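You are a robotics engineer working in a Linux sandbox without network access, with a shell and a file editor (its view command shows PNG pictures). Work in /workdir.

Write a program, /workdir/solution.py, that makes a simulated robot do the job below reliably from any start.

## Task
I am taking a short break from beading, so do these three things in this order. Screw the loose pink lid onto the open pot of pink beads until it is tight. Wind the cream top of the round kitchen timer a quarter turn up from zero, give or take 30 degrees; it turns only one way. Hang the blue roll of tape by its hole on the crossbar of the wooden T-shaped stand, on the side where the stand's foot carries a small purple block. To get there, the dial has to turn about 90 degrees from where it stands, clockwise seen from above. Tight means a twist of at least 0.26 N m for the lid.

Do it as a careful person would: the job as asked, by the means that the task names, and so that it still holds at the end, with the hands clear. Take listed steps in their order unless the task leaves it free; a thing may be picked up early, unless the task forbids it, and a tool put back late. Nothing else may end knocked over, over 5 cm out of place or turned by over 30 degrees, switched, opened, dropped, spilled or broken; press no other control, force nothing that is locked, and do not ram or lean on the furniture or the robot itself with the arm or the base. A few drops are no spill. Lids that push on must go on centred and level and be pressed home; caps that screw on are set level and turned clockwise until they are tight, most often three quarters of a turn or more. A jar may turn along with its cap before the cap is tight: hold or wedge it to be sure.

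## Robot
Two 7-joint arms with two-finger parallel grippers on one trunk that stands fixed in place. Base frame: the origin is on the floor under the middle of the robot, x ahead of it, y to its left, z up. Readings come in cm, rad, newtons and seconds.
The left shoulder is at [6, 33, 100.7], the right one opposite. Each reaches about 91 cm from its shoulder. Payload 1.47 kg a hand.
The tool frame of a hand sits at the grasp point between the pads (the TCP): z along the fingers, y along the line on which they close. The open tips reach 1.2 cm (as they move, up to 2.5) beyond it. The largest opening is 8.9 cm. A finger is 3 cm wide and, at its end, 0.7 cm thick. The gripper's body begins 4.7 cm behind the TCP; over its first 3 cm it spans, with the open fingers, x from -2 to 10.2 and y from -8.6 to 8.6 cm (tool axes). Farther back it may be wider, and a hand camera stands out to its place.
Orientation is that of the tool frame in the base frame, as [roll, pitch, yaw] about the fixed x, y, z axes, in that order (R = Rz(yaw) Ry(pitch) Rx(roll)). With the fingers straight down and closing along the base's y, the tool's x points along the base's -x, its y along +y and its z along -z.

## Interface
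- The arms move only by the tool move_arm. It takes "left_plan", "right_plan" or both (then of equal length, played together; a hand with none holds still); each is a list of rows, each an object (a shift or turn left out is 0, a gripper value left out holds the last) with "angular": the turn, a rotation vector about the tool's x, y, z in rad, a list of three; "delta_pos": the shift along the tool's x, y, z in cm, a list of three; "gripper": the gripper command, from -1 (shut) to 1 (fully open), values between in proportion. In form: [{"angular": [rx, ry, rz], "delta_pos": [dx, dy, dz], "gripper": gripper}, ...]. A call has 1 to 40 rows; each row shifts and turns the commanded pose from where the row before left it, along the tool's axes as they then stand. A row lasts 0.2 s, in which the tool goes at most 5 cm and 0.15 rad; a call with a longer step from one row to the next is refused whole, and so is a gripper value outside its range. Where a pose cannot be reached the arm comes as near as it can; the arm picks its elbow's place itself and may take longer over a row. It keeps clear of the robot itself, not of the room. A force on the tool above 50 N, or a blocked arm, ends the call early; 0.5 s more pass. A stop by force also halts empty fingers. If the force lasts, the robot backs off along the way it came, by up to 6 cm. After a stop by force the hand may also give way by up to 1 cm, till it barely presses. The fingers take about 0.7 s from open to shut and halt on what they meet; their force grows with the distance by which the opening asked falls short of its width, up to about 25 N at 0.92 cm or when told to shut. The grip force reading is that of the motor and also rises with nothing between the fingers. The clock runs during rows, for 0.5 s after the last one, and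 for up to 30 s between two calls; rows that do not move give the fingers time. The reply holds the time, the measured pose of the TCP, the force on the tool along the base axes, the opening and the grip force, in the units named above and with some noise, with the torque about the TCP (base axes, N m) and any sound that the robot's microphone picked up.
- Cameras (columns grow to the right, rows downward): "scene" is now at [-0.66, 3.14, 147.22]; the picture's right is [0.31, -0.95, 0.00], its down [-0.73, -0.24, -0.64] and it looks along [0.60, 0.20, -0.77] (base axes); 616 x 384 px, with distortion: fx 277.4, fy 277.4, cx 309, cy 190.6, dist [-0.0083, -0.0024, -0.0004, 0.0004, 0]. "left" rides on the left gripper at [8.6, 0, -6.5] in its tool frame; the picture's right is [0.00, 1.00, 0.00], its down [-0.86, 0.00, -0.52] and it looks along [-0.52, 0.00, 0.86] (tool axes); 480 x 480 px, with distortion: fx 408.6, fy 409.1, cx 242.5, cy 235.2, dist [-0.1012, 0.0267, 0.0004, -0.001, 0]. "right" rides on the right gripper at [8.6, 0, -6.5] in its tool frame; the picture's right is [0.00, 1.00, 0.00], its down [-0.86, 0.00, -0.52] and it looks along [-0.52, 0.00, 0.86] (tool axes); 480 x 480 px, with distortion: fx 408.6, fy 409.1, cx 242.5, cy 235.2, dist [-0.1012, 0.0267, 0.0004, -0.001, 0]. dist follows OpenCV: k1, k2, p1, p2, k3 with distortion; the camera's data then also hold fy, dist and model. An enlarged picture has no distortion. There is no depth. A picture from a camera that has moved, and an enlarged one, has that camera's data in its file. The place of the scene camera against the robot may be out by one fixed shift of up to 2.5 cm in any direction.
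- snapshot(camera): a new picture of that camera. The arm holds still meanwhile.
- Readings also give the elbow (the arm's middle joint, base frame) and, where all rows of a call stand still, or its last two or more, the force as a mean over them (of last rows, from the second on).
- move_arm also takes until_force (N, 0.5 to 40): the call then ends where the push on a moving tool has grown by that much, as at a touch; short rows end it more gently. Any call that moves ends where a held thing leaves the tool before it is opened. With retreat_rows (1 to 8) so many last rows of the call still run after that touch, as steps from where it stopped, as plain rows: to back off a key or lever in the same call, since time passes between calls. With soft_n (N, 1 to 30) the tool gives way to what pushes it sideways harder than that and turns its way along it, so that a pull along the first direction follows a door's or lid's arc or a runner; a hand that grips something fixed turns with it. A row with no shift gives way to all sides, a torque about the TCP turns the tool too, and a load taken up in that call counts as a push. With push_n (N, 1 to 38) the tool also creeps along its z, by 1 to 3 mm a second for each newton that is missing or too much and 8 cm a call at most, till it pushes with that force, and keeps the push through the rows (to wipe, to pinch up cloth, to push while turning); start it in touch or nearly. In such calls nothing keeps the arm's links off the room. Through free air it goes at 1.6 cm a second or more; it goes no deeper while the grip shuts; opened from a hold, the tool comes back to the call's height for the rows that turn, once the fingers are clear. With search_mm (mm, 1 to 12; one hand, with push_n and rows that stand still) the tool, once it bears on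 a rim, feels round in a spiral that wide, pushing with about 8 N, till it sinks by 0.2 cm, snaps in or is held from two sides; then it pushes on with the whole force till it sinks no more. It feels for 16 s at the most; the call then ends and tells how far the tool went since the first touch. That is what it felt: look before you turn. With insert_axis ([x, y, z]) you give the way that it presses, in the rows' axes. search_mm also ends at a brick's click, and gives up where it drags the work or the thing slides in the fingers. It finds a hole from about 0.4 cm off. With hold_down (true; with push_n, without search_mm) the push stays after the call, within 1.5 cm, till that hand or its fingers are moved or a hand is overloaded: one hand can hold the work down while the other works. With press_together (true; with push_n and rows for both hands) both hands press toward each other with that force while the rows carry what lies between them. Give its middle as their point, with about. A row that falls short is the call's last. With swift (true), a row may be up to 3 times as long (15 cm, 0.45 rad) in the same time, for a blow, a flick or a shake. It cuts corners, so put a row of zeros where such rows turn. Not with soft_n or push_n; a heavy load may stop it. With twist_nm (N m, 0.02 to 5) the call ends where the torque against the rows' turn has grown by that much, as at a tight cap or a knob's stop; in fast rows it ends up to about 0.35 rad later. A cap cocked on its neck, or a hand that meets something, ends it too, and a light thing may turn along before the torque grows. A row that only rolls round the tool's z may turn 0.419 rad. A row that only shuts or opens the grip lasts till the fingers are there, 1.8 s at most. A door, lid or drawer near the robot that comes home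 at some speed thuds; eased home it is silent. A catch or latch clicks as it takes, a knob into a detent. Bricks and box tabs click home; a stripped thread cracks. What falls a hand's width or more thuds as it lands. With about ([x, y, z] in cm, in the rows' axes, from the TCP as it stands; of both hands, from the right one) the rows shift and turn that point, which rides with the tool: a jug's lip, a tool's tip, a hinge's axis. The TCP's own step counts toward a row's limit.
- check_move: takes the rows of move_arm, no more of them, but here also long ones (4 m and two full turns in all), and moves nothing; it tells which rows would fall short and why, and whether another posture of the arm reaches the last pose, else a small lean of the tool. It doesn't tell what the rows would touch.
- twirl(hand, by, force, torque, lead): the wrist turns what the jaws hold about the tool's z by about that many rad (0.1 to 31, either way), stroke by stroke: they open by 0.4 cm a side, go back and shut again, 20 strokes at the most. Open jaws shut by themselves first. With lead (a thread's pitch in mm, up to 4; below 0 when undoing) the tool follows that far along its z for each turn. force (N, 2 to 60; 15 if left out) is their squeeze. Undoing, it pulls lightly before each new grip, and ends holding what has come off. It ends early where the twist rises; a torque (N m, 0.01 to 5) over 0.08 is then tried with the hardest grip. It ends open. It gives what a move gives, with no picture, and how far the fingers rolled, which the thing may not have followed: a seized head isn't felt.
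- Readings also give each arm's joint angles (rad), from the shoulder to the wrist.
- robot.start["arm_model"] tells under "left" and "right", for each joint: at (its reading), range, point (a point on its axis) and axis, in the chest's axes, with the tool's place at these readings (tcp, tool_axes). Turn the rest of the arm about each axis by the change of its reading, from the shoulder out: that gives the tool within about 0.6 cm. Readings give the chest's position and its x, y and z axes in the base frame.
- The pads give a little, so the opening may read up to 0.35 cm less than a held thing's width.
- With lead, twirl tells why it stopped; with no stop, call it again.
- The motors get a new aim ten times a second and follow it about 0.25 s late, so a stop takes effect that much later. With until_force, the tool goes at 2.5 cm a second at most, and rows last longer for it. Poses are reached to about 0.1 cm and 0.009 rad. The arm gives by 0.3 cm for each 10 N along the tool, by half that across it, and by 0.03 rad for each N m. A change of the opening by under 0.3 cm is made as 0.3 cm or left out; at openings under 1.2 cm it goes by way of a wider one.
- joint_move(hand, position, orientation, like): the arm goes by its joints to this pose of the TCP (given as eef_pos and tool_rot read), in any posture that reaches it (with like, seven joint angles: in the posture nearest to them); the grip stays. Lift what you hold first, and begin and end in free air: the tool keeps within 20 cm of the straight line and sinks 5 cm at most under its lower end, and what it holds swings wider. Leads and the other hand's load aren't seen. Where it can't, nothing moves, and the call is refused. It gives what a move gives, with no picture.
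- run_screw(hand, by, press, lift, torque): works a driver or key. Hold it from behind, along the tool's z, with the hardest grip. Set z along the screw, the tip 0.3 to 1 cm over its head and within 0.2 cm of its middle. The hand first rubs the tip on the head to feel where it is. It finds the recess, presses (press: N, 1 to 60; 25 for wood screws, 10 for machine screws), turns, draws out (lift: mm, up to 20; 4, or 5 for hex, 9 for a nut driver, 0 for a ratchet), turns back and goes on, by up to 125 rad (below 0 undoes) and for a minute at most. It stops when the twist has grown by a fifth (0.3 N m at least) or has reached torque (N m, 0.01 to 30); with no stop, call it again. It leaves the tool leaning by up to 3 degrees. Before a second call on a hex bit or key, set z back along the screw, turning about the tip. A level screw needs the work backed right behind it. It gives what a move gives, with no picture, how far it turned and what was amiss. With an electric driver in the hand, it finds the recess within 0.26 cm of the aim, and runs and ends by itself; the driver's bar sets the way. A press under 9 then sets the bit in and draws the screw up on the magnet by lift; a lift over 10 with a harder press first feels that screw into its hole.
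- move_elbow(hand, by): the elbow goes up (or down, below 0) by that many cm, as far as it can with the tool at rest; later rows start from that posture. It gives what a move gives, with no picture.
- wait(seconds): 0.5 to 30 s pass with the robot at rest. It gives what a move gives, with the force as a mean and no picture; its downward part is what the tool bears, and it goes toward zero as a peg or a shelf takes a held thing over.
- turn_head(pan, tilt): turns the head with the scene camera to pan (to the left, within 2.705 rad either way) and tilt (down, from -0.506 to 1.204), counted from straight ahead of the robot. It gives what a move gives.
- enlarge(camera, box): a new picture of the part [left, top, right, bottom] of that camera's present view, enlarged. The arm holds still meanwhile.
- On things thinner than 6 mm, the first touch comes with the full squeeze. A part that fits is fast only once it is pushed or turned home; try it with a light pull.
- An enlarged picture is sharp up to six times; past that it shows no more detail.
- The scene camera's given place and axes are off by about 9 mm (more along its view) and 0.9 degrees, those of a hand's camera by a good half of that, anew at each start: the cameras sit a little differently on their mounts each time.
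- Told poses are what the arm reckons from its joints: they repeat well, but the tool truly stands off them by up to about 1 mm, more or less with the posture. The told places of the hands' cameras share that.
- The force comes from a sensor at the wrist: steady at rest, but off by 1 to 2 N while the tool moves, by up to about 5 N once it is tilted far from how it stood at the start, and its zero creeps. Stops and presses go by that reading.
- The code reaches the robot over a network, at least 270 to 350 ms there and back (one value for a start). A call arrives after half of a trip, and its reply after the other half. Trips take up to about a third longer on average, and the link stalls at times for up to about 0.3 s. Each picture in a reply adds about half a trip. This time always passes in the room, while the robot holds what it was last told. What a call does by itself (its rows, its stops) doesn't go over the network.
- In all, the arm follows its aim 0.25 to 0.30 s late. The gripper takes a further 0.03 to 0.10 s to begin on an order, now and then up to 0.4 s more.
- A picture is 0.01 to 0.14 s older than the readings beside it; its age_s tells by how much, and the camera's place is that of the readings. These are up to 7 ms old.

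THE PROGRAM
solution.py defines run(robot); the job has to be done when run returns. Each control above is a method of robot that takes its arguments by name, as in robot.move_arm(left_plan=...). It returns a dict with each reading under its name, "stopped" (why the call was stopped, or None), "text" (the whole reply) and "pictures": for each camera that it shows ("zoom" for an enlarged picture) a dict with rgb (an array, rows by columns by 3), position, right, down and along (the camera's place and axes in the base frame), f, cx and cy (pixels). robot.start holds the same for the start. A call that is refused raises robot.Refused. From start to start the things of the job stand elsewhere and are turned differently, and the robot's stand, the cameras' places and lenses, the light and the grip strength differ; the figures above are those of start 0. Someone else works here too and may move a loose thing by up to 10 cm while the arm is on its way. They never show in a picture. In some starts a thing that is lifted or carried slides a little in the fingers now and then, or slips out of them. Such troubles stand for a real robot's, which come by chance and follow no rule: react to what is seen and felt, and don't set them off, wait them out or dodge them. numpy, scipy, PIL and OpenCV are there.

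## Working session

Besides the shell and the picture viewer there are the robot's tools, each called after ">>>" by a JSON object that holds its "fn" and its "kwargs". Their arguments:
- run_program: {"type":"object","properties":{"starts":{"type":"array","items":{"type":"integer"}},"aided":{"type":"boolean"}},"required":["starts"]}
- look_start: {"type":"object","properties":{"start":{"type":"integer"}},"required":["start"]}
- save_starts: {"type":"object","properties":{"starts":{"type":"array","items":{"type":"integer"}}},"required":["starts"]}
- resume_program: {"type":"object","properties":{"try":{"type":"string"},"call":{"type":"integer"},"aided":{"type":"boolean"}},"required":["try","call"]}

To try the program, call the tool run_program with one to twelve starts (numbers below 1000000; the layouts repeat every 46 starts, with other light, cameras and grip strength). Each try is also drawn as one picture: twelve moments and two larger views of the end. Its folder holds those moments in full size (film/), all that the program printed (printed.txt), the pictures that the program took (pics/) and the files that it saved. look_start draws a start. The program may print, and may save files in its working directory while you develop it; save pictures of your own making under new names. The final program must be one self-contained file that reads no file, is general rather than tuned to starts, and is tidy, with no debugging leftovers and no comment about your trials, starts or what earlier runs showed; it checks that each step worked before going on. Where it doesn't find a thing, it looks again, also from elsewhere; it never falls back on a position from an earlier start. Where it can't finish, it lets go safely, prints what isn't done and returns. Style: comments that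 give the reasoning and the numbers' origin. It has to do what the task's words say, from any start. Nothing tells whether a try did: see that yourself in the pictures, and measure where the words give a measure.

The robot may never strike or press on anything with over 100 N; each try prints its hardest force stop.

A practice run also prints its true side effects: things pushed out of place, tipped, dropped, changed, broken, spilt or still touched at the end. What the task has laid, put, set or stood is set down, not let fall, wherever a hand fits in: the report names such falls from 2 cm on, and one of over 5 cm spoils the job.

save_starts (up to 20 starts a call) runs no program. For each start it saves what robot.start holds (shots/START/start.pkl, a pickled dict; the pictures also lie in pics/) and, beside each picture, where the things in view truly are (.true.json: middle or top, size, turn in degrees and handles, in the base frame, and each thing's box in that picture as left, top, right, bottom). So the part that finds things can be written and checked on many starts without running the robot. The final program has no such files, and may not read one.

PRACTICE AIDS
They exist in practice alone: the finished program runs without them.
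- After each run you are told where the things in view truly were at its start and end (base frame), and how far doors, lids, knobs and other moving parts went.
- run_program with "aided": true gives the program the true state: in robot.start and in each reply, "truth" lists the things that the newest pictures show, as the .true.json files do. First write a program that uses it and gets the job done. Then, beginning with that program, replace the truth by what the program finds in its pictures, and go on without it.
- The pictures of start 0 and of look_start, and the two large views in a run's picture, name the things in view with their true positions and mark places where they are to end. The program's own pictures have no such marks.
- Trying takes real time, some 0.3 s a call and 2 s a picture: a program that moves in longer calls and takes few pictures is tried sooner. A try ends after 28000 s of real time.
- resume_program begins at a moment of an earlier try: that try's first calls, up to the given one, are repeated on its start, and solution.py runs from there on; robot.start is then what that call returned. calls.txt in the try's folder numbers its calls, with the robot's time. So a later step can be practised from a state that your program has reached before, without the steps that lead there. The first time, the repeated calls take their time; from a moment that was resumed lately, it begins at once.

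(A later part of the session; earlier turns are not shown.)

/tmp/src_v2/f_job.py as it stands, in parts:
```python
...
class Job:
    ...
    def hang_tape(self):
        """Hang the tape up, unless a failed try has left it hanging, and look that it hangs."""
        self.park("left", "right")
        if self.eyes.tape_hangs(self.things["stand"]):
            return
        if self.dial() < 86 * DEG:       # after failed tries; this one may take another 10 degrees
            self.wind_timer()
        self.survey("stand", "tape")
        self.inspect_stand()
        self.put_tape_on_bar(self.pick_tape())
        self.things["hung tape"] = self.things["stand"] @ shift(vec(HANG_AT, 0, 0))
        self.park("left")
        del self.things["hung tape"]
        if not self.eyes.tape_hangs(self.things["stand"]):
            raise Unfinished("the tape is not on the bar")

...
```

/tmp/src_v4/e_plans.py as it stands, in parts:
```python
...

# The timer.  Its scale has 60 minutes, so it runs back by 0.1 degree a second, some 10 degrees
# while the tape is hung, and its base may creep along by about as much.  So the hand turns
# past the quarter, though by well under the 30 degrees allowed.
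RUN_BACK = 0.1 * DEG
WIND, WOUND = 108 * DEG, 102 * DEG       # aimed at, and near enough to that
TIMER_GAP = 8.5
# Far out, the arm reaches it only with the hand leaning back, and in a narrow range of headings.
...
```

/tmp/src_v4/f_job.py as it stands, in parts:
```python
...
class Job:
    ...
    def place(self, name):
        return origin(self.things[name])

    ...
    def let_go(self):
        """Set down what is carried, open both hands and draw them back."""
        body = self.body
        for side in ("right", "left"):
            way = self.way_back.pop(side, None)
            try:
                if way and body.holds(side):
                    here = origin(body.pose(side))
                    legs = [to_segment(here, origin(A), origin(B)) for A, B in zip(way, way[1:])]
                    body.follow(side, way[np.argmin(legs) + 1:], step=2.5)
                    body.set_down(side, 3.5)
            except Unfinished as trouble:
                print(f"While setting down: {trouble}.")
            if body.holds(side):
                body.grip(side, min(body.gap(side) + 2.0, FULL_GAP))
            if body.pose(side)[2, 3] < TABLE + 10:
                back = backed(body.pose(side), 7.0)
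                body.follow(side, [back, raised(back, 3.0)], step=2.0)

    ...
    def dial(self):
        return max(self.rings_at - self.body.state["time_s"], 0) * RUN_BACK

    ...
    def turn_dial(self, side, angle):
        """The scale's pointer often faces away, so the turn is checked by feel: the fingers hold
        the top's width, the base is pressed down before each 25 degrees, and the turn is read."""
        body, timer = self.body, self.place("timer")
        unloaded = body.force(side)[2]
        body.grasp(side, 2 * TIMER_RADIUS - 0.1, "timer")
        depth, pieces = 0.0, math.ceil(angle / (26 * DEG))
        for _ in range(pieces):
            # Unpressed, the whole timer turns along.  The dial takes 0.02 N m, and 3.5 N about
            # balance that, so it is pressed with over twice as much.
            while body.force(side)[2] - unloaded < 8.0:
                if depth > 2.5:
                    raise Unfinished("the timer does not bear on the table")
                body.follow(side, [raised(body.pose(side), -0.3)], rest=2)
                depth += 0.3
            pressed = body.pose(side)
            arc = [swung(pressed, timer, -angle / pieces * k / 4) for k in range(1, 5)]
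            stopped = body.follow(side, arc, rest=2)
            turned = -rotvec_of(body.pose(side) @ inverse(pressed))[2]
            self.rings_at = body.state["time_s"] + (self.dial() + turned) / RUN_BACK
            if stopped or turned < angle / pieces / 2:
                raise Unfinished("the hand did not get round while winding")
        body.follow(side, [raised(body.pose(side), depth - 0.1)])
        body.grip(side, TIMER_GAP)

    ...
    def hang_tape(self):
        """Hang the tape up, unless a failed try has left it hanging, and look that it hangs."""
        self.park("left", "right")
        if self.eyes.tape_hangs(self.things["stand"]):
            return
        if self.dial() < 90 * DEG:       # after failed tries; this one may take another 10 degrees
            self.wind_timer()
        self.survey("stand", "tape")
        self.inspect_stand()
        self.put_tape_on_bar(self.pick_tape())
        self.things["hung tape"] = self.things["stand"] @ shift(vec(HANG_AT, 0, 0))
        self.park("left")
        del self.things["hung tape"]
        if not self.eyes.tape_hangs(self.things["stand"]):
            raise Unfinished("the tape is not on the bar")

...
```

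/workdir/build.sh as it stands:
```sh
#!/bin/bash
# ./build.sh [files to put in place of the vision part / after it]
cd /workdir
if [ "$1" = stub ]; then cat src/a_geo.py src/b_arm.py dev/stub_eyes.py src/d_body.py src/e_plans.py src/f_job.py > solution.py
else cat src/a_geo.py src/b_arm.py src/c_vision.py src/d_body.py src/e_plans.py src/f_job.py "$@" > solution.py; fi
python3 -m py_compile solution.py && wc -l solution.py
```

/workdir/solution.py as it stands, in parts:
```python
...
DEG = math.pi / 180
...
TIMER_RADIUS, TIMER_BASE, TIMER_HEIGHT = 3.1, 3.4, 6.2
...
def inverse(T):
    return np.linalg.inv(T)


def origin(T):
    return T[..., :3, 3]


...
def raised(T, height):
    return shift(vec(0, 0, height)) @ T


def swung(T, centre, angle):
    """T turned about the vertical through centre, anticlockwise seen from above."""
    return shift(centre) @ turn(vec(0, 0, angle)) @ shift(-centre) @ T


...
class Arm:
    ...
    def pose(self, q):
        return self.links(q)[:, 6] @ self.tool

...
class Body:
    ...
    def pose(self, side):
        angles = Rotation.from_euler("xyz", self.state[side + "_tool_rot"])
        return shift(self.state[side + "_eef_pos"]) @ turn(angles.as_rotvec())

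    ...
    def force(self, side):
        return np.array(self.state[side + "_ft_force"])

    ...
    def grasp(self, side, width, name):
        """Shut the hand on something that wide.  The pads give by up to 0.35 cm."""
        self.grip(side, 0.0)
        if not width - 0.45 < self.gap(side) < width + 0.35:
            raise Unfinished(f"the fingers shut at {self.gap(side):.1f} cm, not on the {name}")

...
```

>>> {"fn": "run_program", "kwargs": {"starts": [432,347], "aided": true}}

```text
start 432: the program ran to its end; ended at 236 s after 174 calls; force stops 0; side effects: none; picture: runs/053_start432/film.png
truly, at the start (base frame, cm): pink bead pot middle [66.3, -18.2, 78.0], turned 89.0 degrees; dial middle [58.0, -1.8, 79.8], turned to 0.0 degrees (shut 0.0, open 355.0); masking tape middle [66.2, 43.1, 76.2], turned 158.0 degrees; stand's bar top [76.5, 22.2, 92.8], turned 79.0 degrees; kitchen timer middle [58.0, -1.8, 76.7], turned 28.0 degrees; bracelet stand middle [75.6, 17.3, 85.1], turned 79.0 degrees; loom base middle [74.5, 20.4, 76.8], turned 79.0 degrees
truly, at the end (base frame, cm): pink bead pot middle [66.3, -18.2, 78.0], turned 89.0 degrees; dial middle [56.8, -1.7, 79.8], turned to 299.9 degrees (shut 0.0, open 355.0); masking tape middle [66.2, 43.1, 76.2], turned 158.0 degrees; stand's bar top [76.5, 22.2, 92.8], turned 79.0 degrees
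truly, parts that move: dial turns from 0 (shut) to 355 (open) degrees: 0 at the start, 0 to 301.9 on the way, 299.9 at the end; tool drawer slides from 0 (shut) to 280 (open) mm: 0 at the start, 0 to 0 on the way, 0 at the end; kitchen scale tare button slides from 0 (shut) to 2 (open) mm: -0 at the start, -0 to -0 on the way, -0 at the end; band drawer slides from 0 (shut) to 280 (open) mm: 0 at the start, 0 to 0 on the way, 0 at the end

start 347: the program ran to its end; ended at 230 s after 172 calls; force stops 0; side effects: none; picture: runs/053_start347/film.png
truly, at the start (base frame, cm): pink bead pot middle [43.4, -28.1, 78.0], turned -12.0 degrees; dial middle [66.8, -9.2, 79.8], turned to 0.0 degrees (shut 0.0, open 355.0); masking tape middle [49.2, 33.8, 76.2], turned -113.0 degrees; stand's bar top [78.1, 16.0, 92.8], turned -2.0 degrees; lid middle [53.0, -30.0, 75.6], turned -90.0 degrees
truly, at the end (base frame, cm): pink bead pot middle [43.4, -28.1, 78.0], turned -12.0 degrees; dial middle [66.7, -9.3, 79.8], turned to 296.2 degrees (shut 0.0, open 355.0); masking tape middle [49.2, 33.8, 76.2], turned -113.0 degrees; stand's bar top [78.1, 16.0, 92.8], turned -2.0 degrees
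truly, parts that move: dial turns from 0 (shut) to 355 (open) degrees: 0 at the start, 0 to 301.4 on the way, 296.2 at the end; tool drawer slides from 0 (shut) to 280 (open) mm: 0 at the start, 0 to 0 on the way, 0 at the end; band drawer slides from 0 (shut) to 280 (open) mm: 0 at the start, 0 to 0 on the way, 0 at the end
```

```bash
cd /workdir && ./build.sh >/dev/null; md5sum solution.py; for s in 432 347; do grep "TIM" runs/053_start$s/log.txt | cut -c10-200; echo; done
```

```text
dfd1e8d7b84a2eaed770a3b9768dbc44  solution.py
variant 0
open base 28.0 0 dial 0.0 [58.0, -1.8, 79.8] hand [57.77 -1.79 81.29] F [ 0.1  0.1 -0.4] M [-0.02  0.02 -0.01]
shut base 28.0 0 dial 0.0 [57.8, -1.8, 79.8] hand [57.81 -1.76 81.37] F [-0.1 -0.2 -0.3] M [ 0.03 -0.02 -0.01]
 press base 28.0 0 dial 0.0 [57.9, -1.8, 79.8] hand [57.85 -1.78 81.37] F [-1.8  1.2  4.1] M [ 0.03  0.06 -0.01]
 press base 28.0 0 dial -0.0 [57.9, -1.9, 79.8] hand [57.85 -1.79 81.37] F [-2.5  2.4  8.3] M [ 0.08  0.16 -0.02]
 turn base 27.0 0 dial 20.5 [57.9, -1.9, 79.8] hand [57.9  -1.85 81.38] F [0.5 0.  7.3] M [0.08 0.2  0.01]
 press base 27.0 0 dial 20.4 [57.9, -1.9, 79.8] hand [57.91 -1.84 81.37] F [-1.9  1.5 11.8] M [0.06 0.23 0.  ]
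 turn base 26.0 0 dial 41.6 [57.9, -1.9, 79.8] hand [57.94 -1.88 81.37] F [-1.8  1.9 12. ] M [0.19 0.25 0.01]
 turn base 26.0 0 dial 62.9 [57.9, -1.9, 79.8] hand [57.95 -1.9  81.38] F [-0.1  1.3 11.2] M [0.15 0.07 0.  ]
 turn base 25.0 0 dial 83.4 [57.9, -2.0, 79.8] hand [57.88 -1.97 81.37] F [ 2.   0.4 10.1] M [ 0.23  0.1  -0.01]
 turn base 23.0 0 dial 103.0 [57.8, -2.0, 79.8] hand [57.8  -2.01 81.37] F [2.3 0.2 9.8] M [ 0.19 -0.11  0.  ]
up base 19.0 0 dial 98.9 [57.4, -1.9, 79.8] hand [57.45 -1.94 81.37] F [ 0.7 -0.6  1.6] M [-0.01 -0.08 -0.04]
done base 19.0 0 dial 101.2 [57.4, -1.9, 79.8] hand [57.37 -1.87 81.2 ] F [ 0.  -0.1 -0.3] M [ 0.02  0.   -0.01]
variant 1
open base 19.0 0 dial 98.3 [57.4, -1.9, 79.8] hand [57.2  -1.9  81.24] F [-0.2  0.1 -0.2] M [ 0.   -0.04 -0.01]
shut base 19.0 0 dial 98.2 [57.3, -1.9, 79.8] hand [57.24 -1.88 81.29] F [-0.1 -0.1 -0.2] M [ 0.03 -0.01  0.01]
 press base 19.0 0 dial 98.1 [57.3, -2.0, 79.8] hand [57.22 -1.91 81.3 ] F [-1.7  1.1  4.4] M [0.06 0.07 0.  ]
 press base 18.0 0 dial 97.3 [57.4, -2.0, 79.8] hand [57.35 -1.99 81.28] F [-2.3  1.5  8.2] M [0.06 0.13 0.01]
 turn base 17.0 0 dial 118.6 [57.4, -2.0, 79.8] hand [57.36 -1.99 81.29] F [0.3 0.3 7.5] M [0.1  0.22 0.  ]
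 press base 17.0 0 dial 118.4 [57.4, -2.0, 79.8] hand [57.36 -1.99 81.28] F [-1.9  2.  12. ] M [ 0.06  0.28 -0.01]
 turn base 17.0 0 dial 139.7 [57.4, -2.1, 79.8] hand [57.4  -2.03 81.28] F [-1.5  1.7 11.4] M [0.2  0.23 0.  ]
 turn base 17.0 0 dial 161.0 [57.4, -2.1, 79.8] hand [57.4  -2.04 81.29] F [ 1.2 -0.4 10.9] M [ 0.23  0.08 -0.01]
 turn base 16.0 0 dial 182.1 [57.4, -2.1, 79.8] hand [57.4  -2.03 81.28] F [ 0.9 -0.3 10.9] M [0.21 0.06 0.  ]
 turn base 16.0 0 dial 203.4 [57.4, -2.1, 79.8] hand [57.37 -2.04 81.28] F [ 1.2 -1.6 10. ] M [0.16 0.01 0.  ]
up base 13.0 0 dial 200.2 [57.1, -1.9, 79.8] hand [57.11 -1.85 81.29] F [-0.4 -0.5  2.6] M [ 0.01 -0.1  -0.01]
done base 13.0 0 dial 199.8 [57.1, -1.8, 79.8] hand [57.1  -1.82 81.16] F [0.1 0.  0. ] M [ 0.    0.01 -0.01]
variant 2
open base 13.0 0 dial 197.1 [57.1, -1.8, 79.8] hand [56.89 -1.62 81.32] F [ 0.  -0.1 -0.2] M [ 0.02  0.   -0.01]
shut base 13.0 0 dial 196.9 [57.0, -1.9, 79.8] hand [56.93 -1.62 81.34] F [0.1 0.2 0.1] M [-0.03  0.    0.  ]
 press base 13.0 0 dial 196.8 [57.0, -1.9, 79.8] hand [56.95 -1.6  81.34] F [-1.8  1.4  4.6] M [0.04 0.07 0.  ]
 press base 13.0 0 dial 196.7 [57.0, -1.9, 79.8] hand [56.96 -1.61 81.34] F [-2.4  2.4  8.7] M [0.06 0.15 0.  ]
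 press base 11.0 0 dial 195.1 [57.1, -2.0, 79.8] hand [57.07 -1.74 81.34] F [-2.4  2.3 11.9] M [-0.02  0.21  0.  ]
 press base 11.0 0 dial 194.9 [57.1, -2.0, 79.8] hand [57.1  -1.75 81.33] F [-4.6  3.9 16.7] M [-0.01  0.27 -0.02]
 turn base 10.0 0 dial 216.3 [57.1, -2.0, 79.8] hand [57.21 -1.76 81.31] F [-1.5  1.7 15.1] M [0.01 0.32 0.  ]
 turn base 10.0 0 dial 237.7 [57.2, -2.1, 79.8] hand [57.3  -1.82 81.33] F [-1.8  1.9 15. ] M [0.01 0.15 0.01]
 turn base 10.0 0 dial 258.9 [57.2, -2.1, 79.8] hand [57.37 -1.91 81.3 ] F [ 0.2  0.8 14.6] M [0.03 0.12 0.01]
 turn base 10.0 0 dial 280.3 [57.2, -2.1, 79.8] hand [57.39 -2.   81.3 ] F [ 0.5  0.1 14.3] M [0.07 0.   0.02]
 turn base 10.0 0 dial 301.9 [57.2, -2.1, 79.8] hand [57.4  -2.08 81.31] F [ 0.4  0.1 14. ] M [0.   0.06 0.01]
up base 9.0 0 dial 301.1 [56.8, -1.7, 79.8] hand [57.07 -1.74 81.32] F [ 0.  -0.5  1.7] M [-0.04 -0.04 -0.01]
done base 9.0 0 dial 300.9 [56.8, -1.7, 79.8] hand [57.05 -1.74 81.21] F [ 0.1 -0.2  0.1] M [ 0.04  0.02 -0.01]

variant 0
open base 89.0 0 dial 0.0 [66.8, -9.2, 79.8] hand [66.85 -9.1  81.41] F [ 0.   0.1 -0.1] M [-0.01  0.01  0.01]
shut base 89.0 0 dial 0.4 [66.9, -9.0, 79.8] hand [66.83 -9.05 81.45] F [ 0.1 -0.3  2.1] M [0.01 0.07 0.  ]
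 press base 89.0 0 dial 0.4 [66.9, -9.0, 79.8] hand [66.83 -9.05 81.45] F [-1.6 -1.1  5.4] M [0.01 0.08 0.01]
 press base 89.0 0 dial 0.4 [66.9, -9.0, 79.8] hand [66.86 -9.04 81.45] F [-3.3 -1.7  9.2] M [-0.05  0.2   0.  ]
 turn base 88.0 0 dial 21.3 [67.0, -9.0, 79.8] hand [66.93 -9.03 81.46] F [-1.5 -0.1  9.8] M [-0.06  0.23  0.02]
 turn base 87.0 0 dial 41.9 [67.0, -9.1, 79.8] hand [67.01 -9.05 81.46] F [-1.  -0.1  9.9] M [-0.11  0.24  0.02]
 turn base 85.0 0 dial 61.6 [67.0, -9.1, 79.8] hand [67.04 -9.13 81.48] F [0.6 0.3 9.4] M [0.08 0.25 0.01]
 turn base 83.0 0 dial 80.7 [67.0, -9.2, 79.8] hand [67.08 -9.22 81.47] F [0.2 0.7 9.3] M [0.19 0.2  0.  ]
 turn base 81.0 0 dial 100.4 [67.0, -9.3, 79.8] hand [67.05 -9.35 81.48] F [-0.1  0.2  9.6] M [0.2  0.17 0.01]
up base 79.0 0 dial 98.3 [66.9, -9.4, 79.8] hand [66.96 -9.39 81.46] F [0.4 0.5 3.5] M [ 0.2  -0.04 -0.01]
done base 79.0 0 dial 98.1 [66.9, -9.4, 79.8] hand [66.94 -9.42 81.45] F [-0.1  0.   0.1] M [ 0.01 -0.02  0.  ]
variant 1
open base 79.0 0 dial 95.2 [66.9, -9.4, 79.8] hand [66.84 -9.32 81.32] F [ 0.  -0.3 -0.2] M [ 0.04 -0.01  0.  ]
shut base 78.0 0 dial 95.0 [66.9, -9.3, 79.8] hand [66.84 -9.3  81.32] F [ 0.1 -0.2  0.2] M [ 0.03 -0.03  0.02]
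 press base 78.0 0 dial 94.8 [67.0, -9.3, 79.8] hand [66.85 -9.3  81.32] F [-1.6 -1.   4.5] M [-0.03  0.12  0.02]
 press base 78.0 0 dial 94.5 [67.0, -9.3, 79.8] hand [66.96 -9.26 81.31] F [-3.2 -1.8  7.9] M [-0.03  0.16  0.01]
 turn base 75.0 0 dial 113.7 [67.1, -9.3, 79.8] hand [67.07 -9.24 81.33] F [0.4 0.3 6.9] M [-0.06  0.16  0.01]
 press base 75.0 0 dial 113.5 [67.1, -9.3, 79.8] hand [67.09 -9.24 81.32] F [-1.3 -0.3 10.5] M [-0.12  0.25  0.02]
 turn base 75.0 0 dial 134.8 [67.2, -9.3, 79.8] hand [67.14 -9.21 81.31] F [ 0.  -0.5 10.5] M [0.03 0.16 0.02]
 turn base 75.0 0 dial 156.2 [67.2, -9.3, 79.8] hand [67.18 -9.23 81.31] F [ 0.6 -0.4 10.7] M [0.02 0.16 0.02]
 turn base 74.0 0 dial 177.7 [67.1, -9.3, 79.8] hand [67.21 -9.24 81.33] F [ 0.6 -0.3 10.1] M [0.14 0.17 0.02]
 turn base 74.0 0 dial 199.0 [67.1, -9.3, 79.8] hand [67.22 -9.28 81.33] F [ 1.2 -1.1  9.9] M [0.13 0.07 0.01]
up base 70.0 0 dial 195.4 [66.8, -9.3, 79.8] hand [66.95 -9.33 81.33] F [ 0.8 -0.6  1.7] M [ 0.12 -0.06 -0.01]
done base 70.0 0 dial 197.9 [66.8, -9.3, 79.8] hand [66.87 -9.28 81.23] F [ 0.2 -0.1 -0.1] M [0.01 0.02 0.  ]
variant 2
open base 70.0 0 dial 194.9 [66.8, -9.3, 79.8] hand [66.8  -9.21 81.38] F [-0.1 -0.2  0.1] M [ 0.02 -0.02  0.  ]
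shut base 70.0 0 dial 194.9 [66.9, -9.2, 79.8] hand [66.79 -9.21 81.38] F [-0.1  0.  -0.1] M [-0.01 -0.04  0.01]
 press base 70.0 0 dial 194.6 [66.9, -9.2, 79.8] hand [66.81 -9.2  81.37] F [-2.4 -0.9  4.5] M [-0.05  0.02  0.01]
 press base 69.0 0 dial 194.0 [67.0, -9.2, 79.8] hand [66.9  -9.19 81.38] F [-3.4 -1.9  8. ] M [-0.04  0.13  0.01]
 press base 69.0 0 dial 193.8 [67.0, -9.2, 79.8] hand [66.93 -9.17 81.38] F [-4.3 -2.4 12.1] M [-0.14  0.18  0.  ]
 press base 69.0 0 dial 193.7 [67.0, -9.2, 79.8] hand [66.95 -9.16 81.37] F [-4.3 -1.6 15.5] M [-0.22  0.18  0.01]
 turn base 69.0 0 dial 215.0 [67.1, -9.2, 79.8] hand [67.01 -9.12 81.33] F [-4.9 -1.5 15.5] M [-0.11  0.09  0.01]
 turn base 68.0 0 dial 236.7 [67.1, -9.2, 79.8] hand [67.09 -9.12 81.37] F [-2.8 -1.3 14.9] M [-0.03  0.1   0.02]
 turn base 68.0 0 dial 258.0 [67.1, -9.2, 79.8] hand [67.14 -9.11 81.37] F [-2.6 -1.4 15.3] M [0.04 0.12 0.02]
 turn base 68.0 0 dial 279.8 [67.1, -9.1, 79.8] hand [67.16 -9.1  81.38] F [ 0.  -0.8 13.8] M [0.09 0.12 0.02]
 turn base 68.0 0 dial 301.4 [67.1, -9.1, 79.8] hand [67.19 -9.13 81.38] F [-0.1 -0.6 14.2] M [0.1  0.14 0.02]
up base 64.0 0 dial 296.7 [66.7, -9.3, 79.8] hand [66.83 -9.26 81.38] F [ 0.5 -0.4  2. ] M [ 0.09 -0.1  -0.01]
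done base 63.0 0 dial 297.2 [66.7, -9.3, 79.8] hand [66.7  -9.25 81.25] F [-0.4 -0.4  0. ] M [ 0.05 -0.07  0.  ]
```

```bash
cd /workdir && python3 - <<'EOF'
def sub(path,a,b):
    t=open(path).read(); assert t.count(a)==1,(path,a,t.count(a)); open(path,'w').write(t.replace(a,b))
sub('src/f_job.py','''        body, timer = self.body, self.place("timer")
        unloaded = body.force(side)[2]
        body.grasp(side, 2 * TIMER_RADIUS - 0.1, "timer")
''','''        body = self.body
        unloaded = body.force(side)[2]
        body.grasp(side, 2 * TIMER_RADIUS - 0.1, "timer")
        # A press shifts the timer a little, so its axis is reckoned from the hand.
        axis = inverse(body.pose(side)) @ raised(self.things["timer"], TIMER_BASE)
''')
sub('src/f_job.py','''            # balance that, so it is pressed with over twice as much.
            while body.force(side)[2] - unloaded < 8.0:
''','''            # balance that, so it is pressed with about thrice as much.
            while body.force(side)[2] - unloaded < 10.0:
''')
sub('src/f_job.py','''            arc = [swung(pressed, timer, -angle / pieces * k / 4) for k in range(1, 5)]
''','''            centre = origin(pressed @ axis)
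            arc = [swung(pressed, centre, -angle / pieces * k / 4) for k in range(1, 5)]
''')
EOF
./build.sh && md5sum solution.py && cp solution.py /tmp/solution_v5.py && awk 'length>100' solution.py | wc -l && grep -n "def turn_dial" -A30 solution.py && grep -n "def raised" -A3 solution.py
```

```text
2070 solution.py
3131acdd0a8c3614277433723b47d481  solution.py
0
1936:    def turn_dial(self, side, angle):
1937-        """The scale's pointer often faces away, so the turn is checked by feel: the fingers hold
1938-        the top's width, the base is pressed down before each 25 degrees, and the turn is read."""
1939-        body = self.body
1940-        unloaded = body.force(side)[2]
1941-        body.grasp(side, 2 * TIMER_RADIUS - 0.1, "timer")
1942-        # A press shifts the timer a little, so its axis is reckoned from the hand.
1943-        axis = inverse(body.pose(side)) @ raised(self.things["timer"], TIMER_BASE)
1944-        depth, pieces = 0.0, math.ceil(angle / (26 * DEG))
1945-        for _ in range(pieces):
1946-            # Unpressed, the whole timer turns along.  The dial takes 0.02 N m, and 3.5 N about
1947-            # balance that, so it is pressed with about thrice as much.
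1948-            while body.force(side)[2] - unloaded < 10.0:
1949-                if depth > 2.5:
1950-                    raise Unfinished("the timer does not bear on the table")
1951-                body.follow(side, [raised(body.pose(side), -0.3)], rest=2)
1952-                depth += 0.3
1953-            pressed = body.pose(side)
1954-            centre = origin(pressed @ axis)
1955-            arc = [swung(pressed, centre, -angle / pieces * k / 4) for k in range(1, 5)]
1956-            stopped = body.follow(side, arc, rest=2)
1957-            turned = -rotvec_of(body.pose(side) @ inverse(pressed))[2]
1958-            self.rings_at = body.state["time_s"] + (self.dial() + turned) / RUN_BACK
1959-            if stopped or turned < angle / pieces / 2:
1960-                raise Unfinished("the hand did not get round while winding")
1961-        body.follow(side, [raised(body.pose(side), depth - 0.1)])
1962-        body.grip(side, TIMER_GAP)
1963-
1964-    # ----- the tape
1965-
1966-    def inspect_stand(self):
101:def raised(T, height):
102-    return shift(vec(0, 0, height)) @ T
103-
104-
```

>>> {"fn": "run_program", "kwargs": {"starts": [478,485,494,496,499,502,460,465,488,489,500,466]}}

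```text
start 478: the program ran to its end; ended at 379 s after 216 calls; force stops 0; side effects: none; picture: runs/054_start478/film.png
truly, at the start (base frame, cm): pink bead pot middle [66.3, -18.2, 78.0], turned 89.0 degrees; dial middle [58.0, -1.8, 79.8], turned to 0.0 degrees (shut 0.0, open 355.0); masking tape middle [66.2, 43.1, 76.2], turned 158.0 degrees; stand's bar top [76.5, 22.2, 92.8], turned 79.0 degrees; bracelet stand middle [75.6, 17.3, 85.1], turned 79.0 degrees; loom base middle [74.5, 20.4, 76.8], turned 79.0 degrees; lid middle [80.0, 44.5, 77.8], turned -90.0 degrees; C-clip middle [79.7, 37.9, 75.1], turned -27.0 degrees; C-clip middle [81.3, 35.5, 75.1], turned -46.0 degrees; clip tub middle [80.0, 44.5, 76.5], turned -90.0 degrees; band drawer middle [64.2, 43.0, 65.1], slid to 0.0 (shut 0.0, open 28.0); C-clip middle [83.2, 38.3, 75.1], turned 91.0 degrees; C-clip middle [84.8, 36.2, 75.1], turned -78.0 degrees; kitchen timer middle [58.0, -1.8, 76.7], turned 28.0 degrees
truly, at the end (base frame, cm): pink bead pot middle [66.8, -17.9, 78.0], turned 98.0 degrees; dial middle [57.9, -1.7, 79.8], turned to 100.1 degrees (shut 0.0, open 355.0); masking tape middle [76.6, 22.7, 89.0], turned -175.0 degrees; stand's bar top [76.6, 22.2, 92.8], turned 79.0 degrees
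truly, parts that move: dial turns from 0 (shut) to 355 (open) degrees: 0 at the start, 0 to 107.4 on the way, 100.1 at the end; band drawer slides from 0 (shut) to 280 (open) mm: 0 at the start, 0 to 0 on the way, 0 at the end; tool drawer slides from 0 (shut) to 280 (open) mm: 0 at the start, 0 to 0 on the way, 0 at the end; kitchen scale tare button slides from 0 (shut) to 2 (open) mm: -0 at the start, -0 to -0 on the way, -0 at the end; band box lid turns from 0 (shut) to 115 (open) degrees: 115 at the start, 115 to 115 on the way, 115 at the end
The lid is tight: it bore 0.40 N m.
All is done.

start 485: the program ran to its end; ended at 307 s after 187 calls; force stops 0; side effects: none; picture: runs/054_start485/film.png
truly, at the start (base frame, cm): pink bead pot middle [43.4, -28.1, 78.0], turned -12.0 degrees; dial middle [66.8, -9.2, 79.8], turned to 0.0 degrees (shut 0.0, open 355.0); masking tape middle [49.2, 33.8, 76.2], turned -113.0 degrees; stand's bar top [78.1, 15.9, 92.8], turned -2.0 degrees; bracelet stand middle [73.1, 16.1, 85.1], turned -2.0 degrees; loom base middle [76.0, 17.7, 76.8], turned -2.0 degrees; kitchen timer middle [66.8, -9.2, 76.7], turned 89.0 degrees; lid middle [53.0, -30.0, 75.6], turned -90.0 degrees; C-clip middle [74.7, 32.9, 75.1], turned -27.0 degrees
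truly, at the end (base frame, cm): pink bead pot middle [43.6, -27.9, 78.0], turned -6.0 degrees; dial middle [67.0, -9.0, 79.8], turned to 98.4 degrees (shut 0.0, open 355.0); masking tape middle [78.3, 15.9, 89.0], turned -117.0 degrees; stand's bar top [78.1, 15.9, 92.8], turned -2.0 degrees
truly, parts that move: dial turns from 0 (shut) to 355 (open) degrees: 0 at the start, 0 to 105.3 on the way, 98.4 at the end; tool drawer slides from 0 (shut) to 280 (open) mm: 0 at the start, 0 to 0 on the way, 0 at the end; band drawer slides from 0 (shut) to 280 (open) mm: 0 at the start, 0 to 0 on the way, 0 at the end
The lid is tight: it bore 0.44 N m.
All is done.

start 494: the program ran to its end; ended at 421 s after 247 calls; force stops 0; side effects: none; picture: runs/054_start494/film.png
truly, at the start (base frame, cm): pink bead pot middle [62.7, -3.8, 78.0], turned 150.0 degrees; dial middle [79.0, 15.6, 79.8], turned to 0.0 degrees (shut 0.0, open 355.0); masking tape middle [55.9, 37.0, 76.2], turned 32.0 degrees; stand's bar top [66.6, 13.1, 92.8], turned 7.0 degrees; bracelet stand middle [61.6, 12.5, 85.1], turned 7.0 degrees; loom base middle [64.2, 14.5, 76.8], turned 7.0 degrees; lid middle [58.0, -20.0, 75.6], turned -90.0 degrees
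truly, at the end (base frame, cm): pink bead pot middle [63.4, -3.8, 78.0], turned 145.0 degrees; dial middle [79.1, 15.7, 79.8], turned to 100.3 degrees (shut 0.0, open 355.0); masking tape middle [67.4, 13.3, 89.0], turned 74.0 degrees; stand's bar top [66.6, 13.1, 92.8], turned 7.0 degrees
truly, parts that move: dial turns from 0 (shut) to 355 (open) degrees: 0 at the start, 0 to 107.1 on the way, 100.3 at the end; tool drawer slides from 0 (shut) to 280 (open) mm: 0 at the start, 0 to 0 on the way, 0 at the end; band drawer slides from 0 (shut) to 280 (open) mm: 0 at the start, 0 to 0 on the way, 0 at the end; kitchen scale tare button slides from 0 (shut) to 2 (open) mm: -0 at the start, -0 to -0 on the way, -0 at the end
The lid is tight: it bore 0.47 N m.
All is done.

start 496: the program ran to its end; ended at 492 s after 299 calls; force stops 0; side effects: none; picture: runs/054_start496/film.png
truly, at the start (base frame, cm): pink bead pot middle [54.2, -5.9, 78.0], turned 168.0 degrees; dial middle [87.2, 11.4, 79.8], turned to 0.0 degrees (shut 0.0, open 355.0); masking tape middle [71.5, 31.3, 76.2], turned -40.0 degrees; stand's bar top [71.6, 11.8, 92.8], turned 108.0 degrees
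truly, at the end (base frame, cm): pink bead pot middle [54.0, -5.6, 78.0], turned 170.0 degrees; dial middle [87.2, 11.2, 79.8], turned to 103.0 degrees (shut 0.0, open 355.0); masking tape middle [71.4, 12.5, 89.0], turned 31.0 degrees; stand's bar top [71.6, 11.8, 92.8], turned 108.0 degrees
truly, parts that move: dial turns from 0 (shut) to 355 (open) degrees: 0 at the start, 0 to 111.4 on the way, 103 at the end; tool drawer slides from 0 (shut) to 280 (open) mm: 0 at the start, 0 to 0 on the way, 0 at the end; band drawer slides from 0 (shut) to 280 (open) mm: 0 at the start, 0 to 0 on the way, 0 at the end
The lid is tight: it bore 0.38 N m.
All is done.

start 499: the program ran to its end; ended at 447 s after 262 calls; force stops 0; side effects: none; picture: runs/054_start499/film.png
truly, at the start (base frame, cm): pink bead pot middle [65.0, -38.6, 78.0], turned -60.0 degrees; dial middle [81.8, 15.2, 79.8], turned to 0.0 degrees (shut 0.0, open 355.0); masking tape middle [59.6, 36.4, 76.2], turned 118.0 degrees; stand's bar top [65.8, 14.3, 92.8], turned 96.0 degrees; lid middle [58.0, -25.0, 75.6], turned -90.0 degrees; bracelet stand middle [66.3, 9.3, 85.1], turned 96.0 degrees; loom base middle [64.3, 11.9, 76.8], turned 96.0 degrees; loose blue loom band middle [74.4, -17.2, 75.1]
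truly, at the end (base frame, cm): pink bead pot middle [65.5, -38.8, 78.0], turned -58.0 degrees; dial middle [81.9, 15.1, 79.8], turned to 103.5 degrees (shut 0.0, open 355.0); masking tape middle [65.6, 14.9, 89.0], turned 47.0 degrees; stand's bar top [65.7, 14.3, 92.8], turned 97.0 degrees
truly, parts that move: dial turns from 0 (shut) to 355 (open) degrees: 0 at the start, 0 to 110.7 on the way, 103.5 at the end; tool drawer slides from 0 (shut) to 280 (open) mm: 0 at the start, 0 to 0 on the way, 0 at the end; band drawer slides from 0 (shut) to 280 (open) mm: 0 at the start, 0 to 0 on the way, 0 at the end; kitchen scale tare button slides from 0 (shut) to 2 (open) mm: -0 at the start, -0 to -0 on the way, -0 at the end
The lid is tight: it bore 0.40 N m.
All is done.

start 502: the program ran to its end; ended at 529 s after 322 calls; force stops 0; side effects: none; picture: runs/054_start502/film.png
truly, at the start (base frame, cm): pink bead pot middle [75.3, -25.8, 78.0], turned 108.0 degrees; dial middle [86.3, 18.8, 79.8], turned to 0.0 degrees (shut 0.0, open 355.0); masking tape middle [59.8, 42.5, 76.2], turned 8.0 degrees; stand's bar top [70.4, 17.8, 92.8], turned 55.0 degrees; bracelet stand middle [67.5, 13.7, 85.1], turned 55.0 degrees; loom base middle [67.8, 17.0, 76.8], turned 55.0 degrees
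truly, at the end (base frame, cm): pink bead pot middle [75.4, -26.3, 78.0], turned 115.0 degrees; dial middle [86.6, 18.9, 79.8], turned to 104.8 degrees (shut 0.0, open 355.0); masking tape middle [70.4, 17.8, 89.0], turned -15.0 degrees; stand's bar top [70.4, 17.8, 92.8], turned 55.0 degrees
truly, parts that move: dial turns from 0 (shut) to 355 (open) degrees: 0 at the start, 0 to 112.4 on the way, 104.8 at the end; tool drawer slides from 0 (shut) to 280 (open) mm: 0 at the start, 0 to 0 on the way, 0 at the end; band drawer slides from 0 (shut) to 280 (open) mm: 0 at the start, 0 to 0 on the way, 0 at the end; kitchen scale tare button slides from 0 (shut) to 2 (open) mm: -0 at the start, -0 to -0 on the way, -0 at the end
The lid is tight: it bore 0.42 N m.
All is done.

start 460: the program ran to its end; ended at 364 s after 215 calls; force stops 0; side effects: none; picture: runs/054_start460/film.png
truly, at the start (base frame, cm): pink bead pot middle [56.8, -11.0, 78.0], turned -99.0 degrees; dial middle [78.0, -23.6, 79.8], turned to 0.0 degrees (shut 0.0, open 355.0); masking tape middle [55.3, 37.9, 76.2], turned 43.0 degrees; stand's bar top [70.7, 18.1, 92.8], turned -126.0 degrees; bracelet stand middle [73.6, 22.2, 85.1], turned -126.0 degrees; loom base middle [73.3, 18.9, 76.8], turned -126.0 degrees; lid middle [58.0, -20.0, 75.6], turned -90.0 degrees
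truly, at the end (base frame, cm): pink bead pot middle [56.9, -11.2, 78.0], turned -104.0 degrees; dial middle [78.2, -23.4, 79.8], turned to 96.6 degrees (shut 0.0, open 355.0); masking tape middle [70.2, 17.6, 89.0], turned -8.0 degrees; stand's bar top [70.7, 18.1, 92.8], turned -126.0 degrees
truly, parts that move: dial turns from 0 (shut) to 355 (open) degrees: 0 at the start, 0 to 110.4 on the way, 96.6 at the end; tool drawer slides from 0 (shut) to 280 (open) mm: 0 at the start, 0 to 0 on the way, 0 at the end; band drawer slides from 0 (shut) to 280 (open) mm: 0 at the start, 0 to 0 on the way, 0 at the end; kitchen scale tare button slides from 0 (shut) to 2 (open) mm: -0 at the start, -0 to -0 on the way, -0 at the end
The lid is tight: it bore 0.45 N m.
While trying to hang up the tape: it slipped from the fingers.
All is done.

start 465: the program ran to its end; ended at 323 s after 192 calls; force stops 0; side effects: none; picture: runs/054_start465/film.png
truly, at the start (base frame, cm): pink bead pot middle [57.1, -2.0, 78.0], turned 99.0 degrees; dial middle [65.1, -32.4, 79.8], turned to 0.0 degrees (shut 0.0, open 355.0); masking tape middle [61.3, 33.2, 76.2], turned -2.0 degrees; stand's bar top [70.3, 18.5, 92.8], turned 58.0 degrees; bracelet stand middle [67.6, 14.3, 85.1], turned 58.0 degrees; loom base middle [67.7, 17.6, 76.8], turned 58.0 degrees
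truly, at the end (base frame, cm): pink bead pot middle [57.2, -1.9, 78.0], turned 99.0 degrees; dial middle [65.4, -32.4, 79.8], turned to 99.0 degrees (shut 0.0, open 355.0); masking tape middle [70.7, 19.2, 89.0], turned -18.0 degrees; stand's bar top [70.3, 18.5, 92.8], turned 58.0 degrees
truly, parts that move: dial turns from 0 (shut) to 355 (open) degrees: 0 at the start, 0 to 106 on the way, 99 at the end; tool drawer slides from 0 (shut) to 280 (open) mm: 0 at the start, 0 to 0 on the way, 0 at the end; kitchen scale tare button slides from 0 (shut) to 2 (open) mm: -0 at the start, -0 to -0 on the way, -0 at the end; band drawer slides from 0 (shut) to 280 (open) mm: 0 at the start, 0 to 0 on the way, 0 at the end
The lid is tight: it bore 0.41 N m.
All is done.

start 488: the program ran to its end; ended at 305 s after 184 calls; force stops 0; side effects: none; picture: runs/054_start488/film.png
truly, at the start (base frame, cm): pink bead pot middle [50.6, -33.7, 78.0], turned 58.0 degrees; dial middle [75.9, -28.7, 79.8], turned to 0.0 degrees (shut 0.0, open 355.0); masking tape middle [62.2, 27.2, 76.2], turned -31.0 degrees; stand's bar top [67.7, 3.6, 92.8], turned -100.0 degrees; lid middle [58.0, -25.0, 75.6], turned -90.0 degrees; bracelet stand middle [68.6, 8.5, 85.1], turned -100.0 degrees; loom base middle [69.7, 5.4, 76.8], turned -100.0 degrees
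truly, at the end (base frame, cm): pink bead pot middle [50.6, -34.0, 78.0], turned 59.0 degrees; dial middle [75.8, -28.8, 79.8], turned to 99.2 degrees (shut 0.0, open 355.0); masking tape middle [67.5, 2.8, 89.0], turned -25.0 degrees; stand's bar top [67.6, 3.5, 92.8], turned -102.0 degrees
truly, parts that move: dial turns from 0 (shut) to 355 (open) degrees: 0 at the start, 0 to 105.9 on the way, 99.2 at the end; tool drawer slides from 0 (shut) to 280 (open) mm: 0 at the start, 0 to 0 on the way, 0 at the end; band drawer slides from 0 (shut) to 280 (open) mm: 0 at the start, 0 to 0 on the way, 0 at the end; kitchen scale tare button slides from 0 (shut) to 2 (open) mm: -0 at the start, -0 to -0 on the way, -0 at the end; band box lid turns from 0 (shut) to 115 (open) degrees: 115 at the start, 115 to 115 on the way, 115 at the end
The lid is tight: it bore 0.46 N m.
All is done.

start 489: the program ran to its end; ended at 407 s after 230 calls; force stops 0; side effects: none; picture: runs/054_start489/film.png
truly, at the start (base frame, cm): pink bead pot middle [51.7, -3.4, 78.0], turned 87.0 degrees; dial middle [50.8, 5.1, 79.8], turned to 0.0 degrees (shut 0.0, open 355.0); masking tape middle [55.9, 33.0, 76.2], turned -71.0 degrees; stand's bar top [59.9, 11.5, 92.8], turned -176.0 degrees; bracelet stand middle [64.9, 11.9, 85.1], turned -176.0 degrees; kitchen timer middle [50.8, 5.1, 76.7], turned 113.0 degrees; loom base middle [62.2, 10.0, 76.8], turned -176.0 degrees; lid middle [58.0, -20.0, 75.6], turned -90.0 degrees
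truly, at the end (base frame, cm): pink bead pot middle [51.8, -3.5, 78.0], turned 80.0 degrees; dial middle [50.9, 5.1, 79.8], turned to 93.1 degrees (shut 0.0, open 355.0); masking tape middle [59.2, 11.5, 89.0], turned -70.0 degrees; stand's bar top [59.9, 11.5, 92.8], turned -176.0 degrees
truly, parts that move: dial turns from 0 (shut) to 355 (open) degrees: 0 at the start, 0 to 101 on the way, 93.1 at the end; tool drawer slides from 0 (shut) to 280 (open) mm: 0 at the start, 0 to 0 on the way, 0 at the end; band drawer slides from 0 (shut) to 280 (open) mm: 0 at the start, 0 to 0 on the way, 0 at the end
The lid is tight: it bore 0.39 N m.
All is done.

start 500: the program ran to its end; ended at 372 s after 215 calls; force stops 0; side effects: none; picture: runs/054_start500/film.png
truly, at the start (base frame, cm): pink bead pot middle [71.1, -27.3, 78.0], turned 34.0 degrees; dial middle [61.3, -6.6, 79.8], turned to 0.0 degrees (shut 0.0, open 355.0); masking tape middle [57.9, 35.0, 76.2], turned 52.0 degrees; kitchen timer middle [61.3, -6.6, 76.7], turned 37.0 degrees
truly, at the end (base frame, cm): pink bead pot middle [70.9, -26.9, 78.0], turned 41.0 degrees; dial middle [61.2, -6.5, 79.8], turned to 96.6 degrees (shut 0.0, open 355.0); masking tape middle [77.9, 17.2, 89.0], turned 35.0 degrees; stand's bar top [78.2, 17.0, 92.8], turned 141.0 degrees
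truly, parts that move: dial turns from 0 (shut) to 355 (open) degrees: 0 at the start, 0 to 106.2 on the way, 96.6 at the end; tool drawer slides from 0 (shut) to 280 (open) mm: 0 at the start, 0 to 0 on the way, 0 at the end; band drawer slides from 0 (shut) to 280 (open) mm: 0 at the start, 0 to 0 on the way, 0 at the end; band box lid turns from 0 (shut) to 115 (open) degrees: 115 at the start, 115 to 115 on the way, 115 at the end
The lid is tight: it bore 0.49 N m.
All is done.

start 466: the program ran to its end; ended at 393 s after 213 calls; force stops 0; side effects: none; picture: runs/054_start466/film.png
truly, at the start (base frame, cm): pink bead pot middle [77.8, -30.8, 78.0], turned 106.0 degrees; dial middle [58.3, -10.7, 79.8], turned to 0.0 degrees (shut 0.0, open 355.0); masking tape middle [53.1, 29.0, 76.2], turned 91.0 degrees; stand's bar top [74.2, 15.6, 92.8], turned 173.0 degrees; kitchen timer middle [58.3, -10.7, 76.7], turned -169.0 degrees; loom base middle [76.2, 13.7, 76.8], turned 173.0 degrees; bracelet stand middle [79.2, 15.0, 85.1], turned 173.0 degrees
truly, at the end (base frame, cm): pink bead pot middle [77.7, -30.6, 78.0], turned 112.0 degrees; dial middle [58.2, -10.5, 79.8], turned to 99.7 degrees (shut 0.0, open 355.0); masking tape middle [73.6, 15.7, 89.0], turned 97.0 degrees; stand's bar top [74.2, 15.6, 92.8], turned 174.0 degrees
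truly, parts that move: dial turns from 0 (shut) to 355 (open) degrees: 0 at the start, 0 to 107 on the way, 99.7 at the end; tool drawer slides from 0 (shut) to 280 (open) mm: 0 at the start, 0 to 0 on the way, 0 at the end; band drawer slides from 0 (shut) to 280 (open) mm: 0 at the start, 0 to 0 on the way, 0 at the end; band box lid turns from 0 (shut) to 115 (open) degrees: 115 at the start, 115 to 115 on the way, 115 at the end
The lid is tight: it bore 0.42 N m.
All is done.
```

```bash
cd /workdir && python3 - <<'EOF'
def sub(path,a,b):
    t=open(path).read(); assert t.count(a)==1,(path,a,t.count(a)); open(path,'w').write(t.replace(a,b))
sub('src/e_plans.py','''# The timer.  Its scale has 60 minutes, so it runs back by 0.1 degree a second, some 10 degrees
# while the tape is hung, and its base may creep along by about as much.  So the hand turns
# past the quarter, though by well under the 30 degrees allowed.
RUN_BACK = 0.1 * DEG
WIND, WOUND = 108 * DEG, 102 * DEG       # aimed at, and near enough to that
''','''# The timer.  Its scale has 60 minutes, so it runs back by 0.1 degree a second, some 10 degrees
# while the tape is hung.  It is wound by that much past the quarter, to stand near it at the end.
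RUN_BACK = 0.1 * DEG
WIND, WOUND = 102 * DEG, 96 * DEG        # aimed at, and near enough to that
''')
sub('src/f_job.py','''        if self.dial() < 90 * DEG:''','''        if self.dial() < 86 * DEG:''')
EOF
./build.sh && md5sum solution.py && cp solution.py /tmp/solution_v6.py && awk 'length>100' solution.py | wc -l && diff /tmp/solution_v2.py solution.py
```

```text
2069 solution.py
b24d81de644c16c3d43e1235d48489a5  solution.py
0
1123a1124
> POT_CREEP = 13 * DEG     # even a pressed or held pot creeps along, by some 5 % of the lid's turn
1134c1135
<     """Over the pot, down on it, round with the lid, and up again."""
---
>     """Over the pot, down on it, round with the lid, a little back, and up again."""
1137c1138,1139
<     return route_of(ring_view(turns[0]), raised(turns[0], 2.0), *turns, raised(turns[-1], 6.0))
---
>     away = raised(lid_grasp(seat, heading - RUN_DOWN + POT_CREEP), 6.0)
>     return route_of(ring_view(turns[0]), raised(turns[0], 2.0), *turns, away)
1248,1249c1250,1251
< # The timer.  Its scale has 60 minutes, so it runs back by 0.1 degree a second.  It is wound a
< # little past the quarter, to stand near it when the tape hangs.
---
> # The timer.  Its scale has 60 minutes, so it runs back by 0.1 degree a second, some 10 degrees
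> # while the tape is hung.  It is wound by that much past the quarter, to stand near it at the end.
1775a1778,1780
>             # At 3 N the pot goes with the lid, and so is turned back by as much as it creeps.
>             last = body.pose("right")
>             body.follow("right", [last] * 5 + [swung(last, origin(last), POT_CREEP)], push_n=3)
1933c1938
<         body, timer = self.body, self.place("timer")
---
>         body = self.body
1935a1941,1942
>         # A press shifts the timer a little, so its axis is reckoned from the hand.
>         axis = inverse(body.pose(side)) @ raised(self.things["timer"], TIMER_BASE)
1939,1940c1946,1947
<             # balance that, so it is pressed with over twice as much.
<             while body.force(side)[2] - unloaded < 8.0:
---
>             # balance that, so it is pressed with about thrice as much.
>             while body.force(side)[2] - unloaded < 10.0:
1946c1953,1954
<             arc = [swung(pressed, timer, -angle / pieces * k / 4) for k in range(1, 5)]
---
>             centre = origin(pressed @ axis)
>             arc = [swung(pressed, centre, -angle / pieces * k / 4) for k in range(1, 5)]
```

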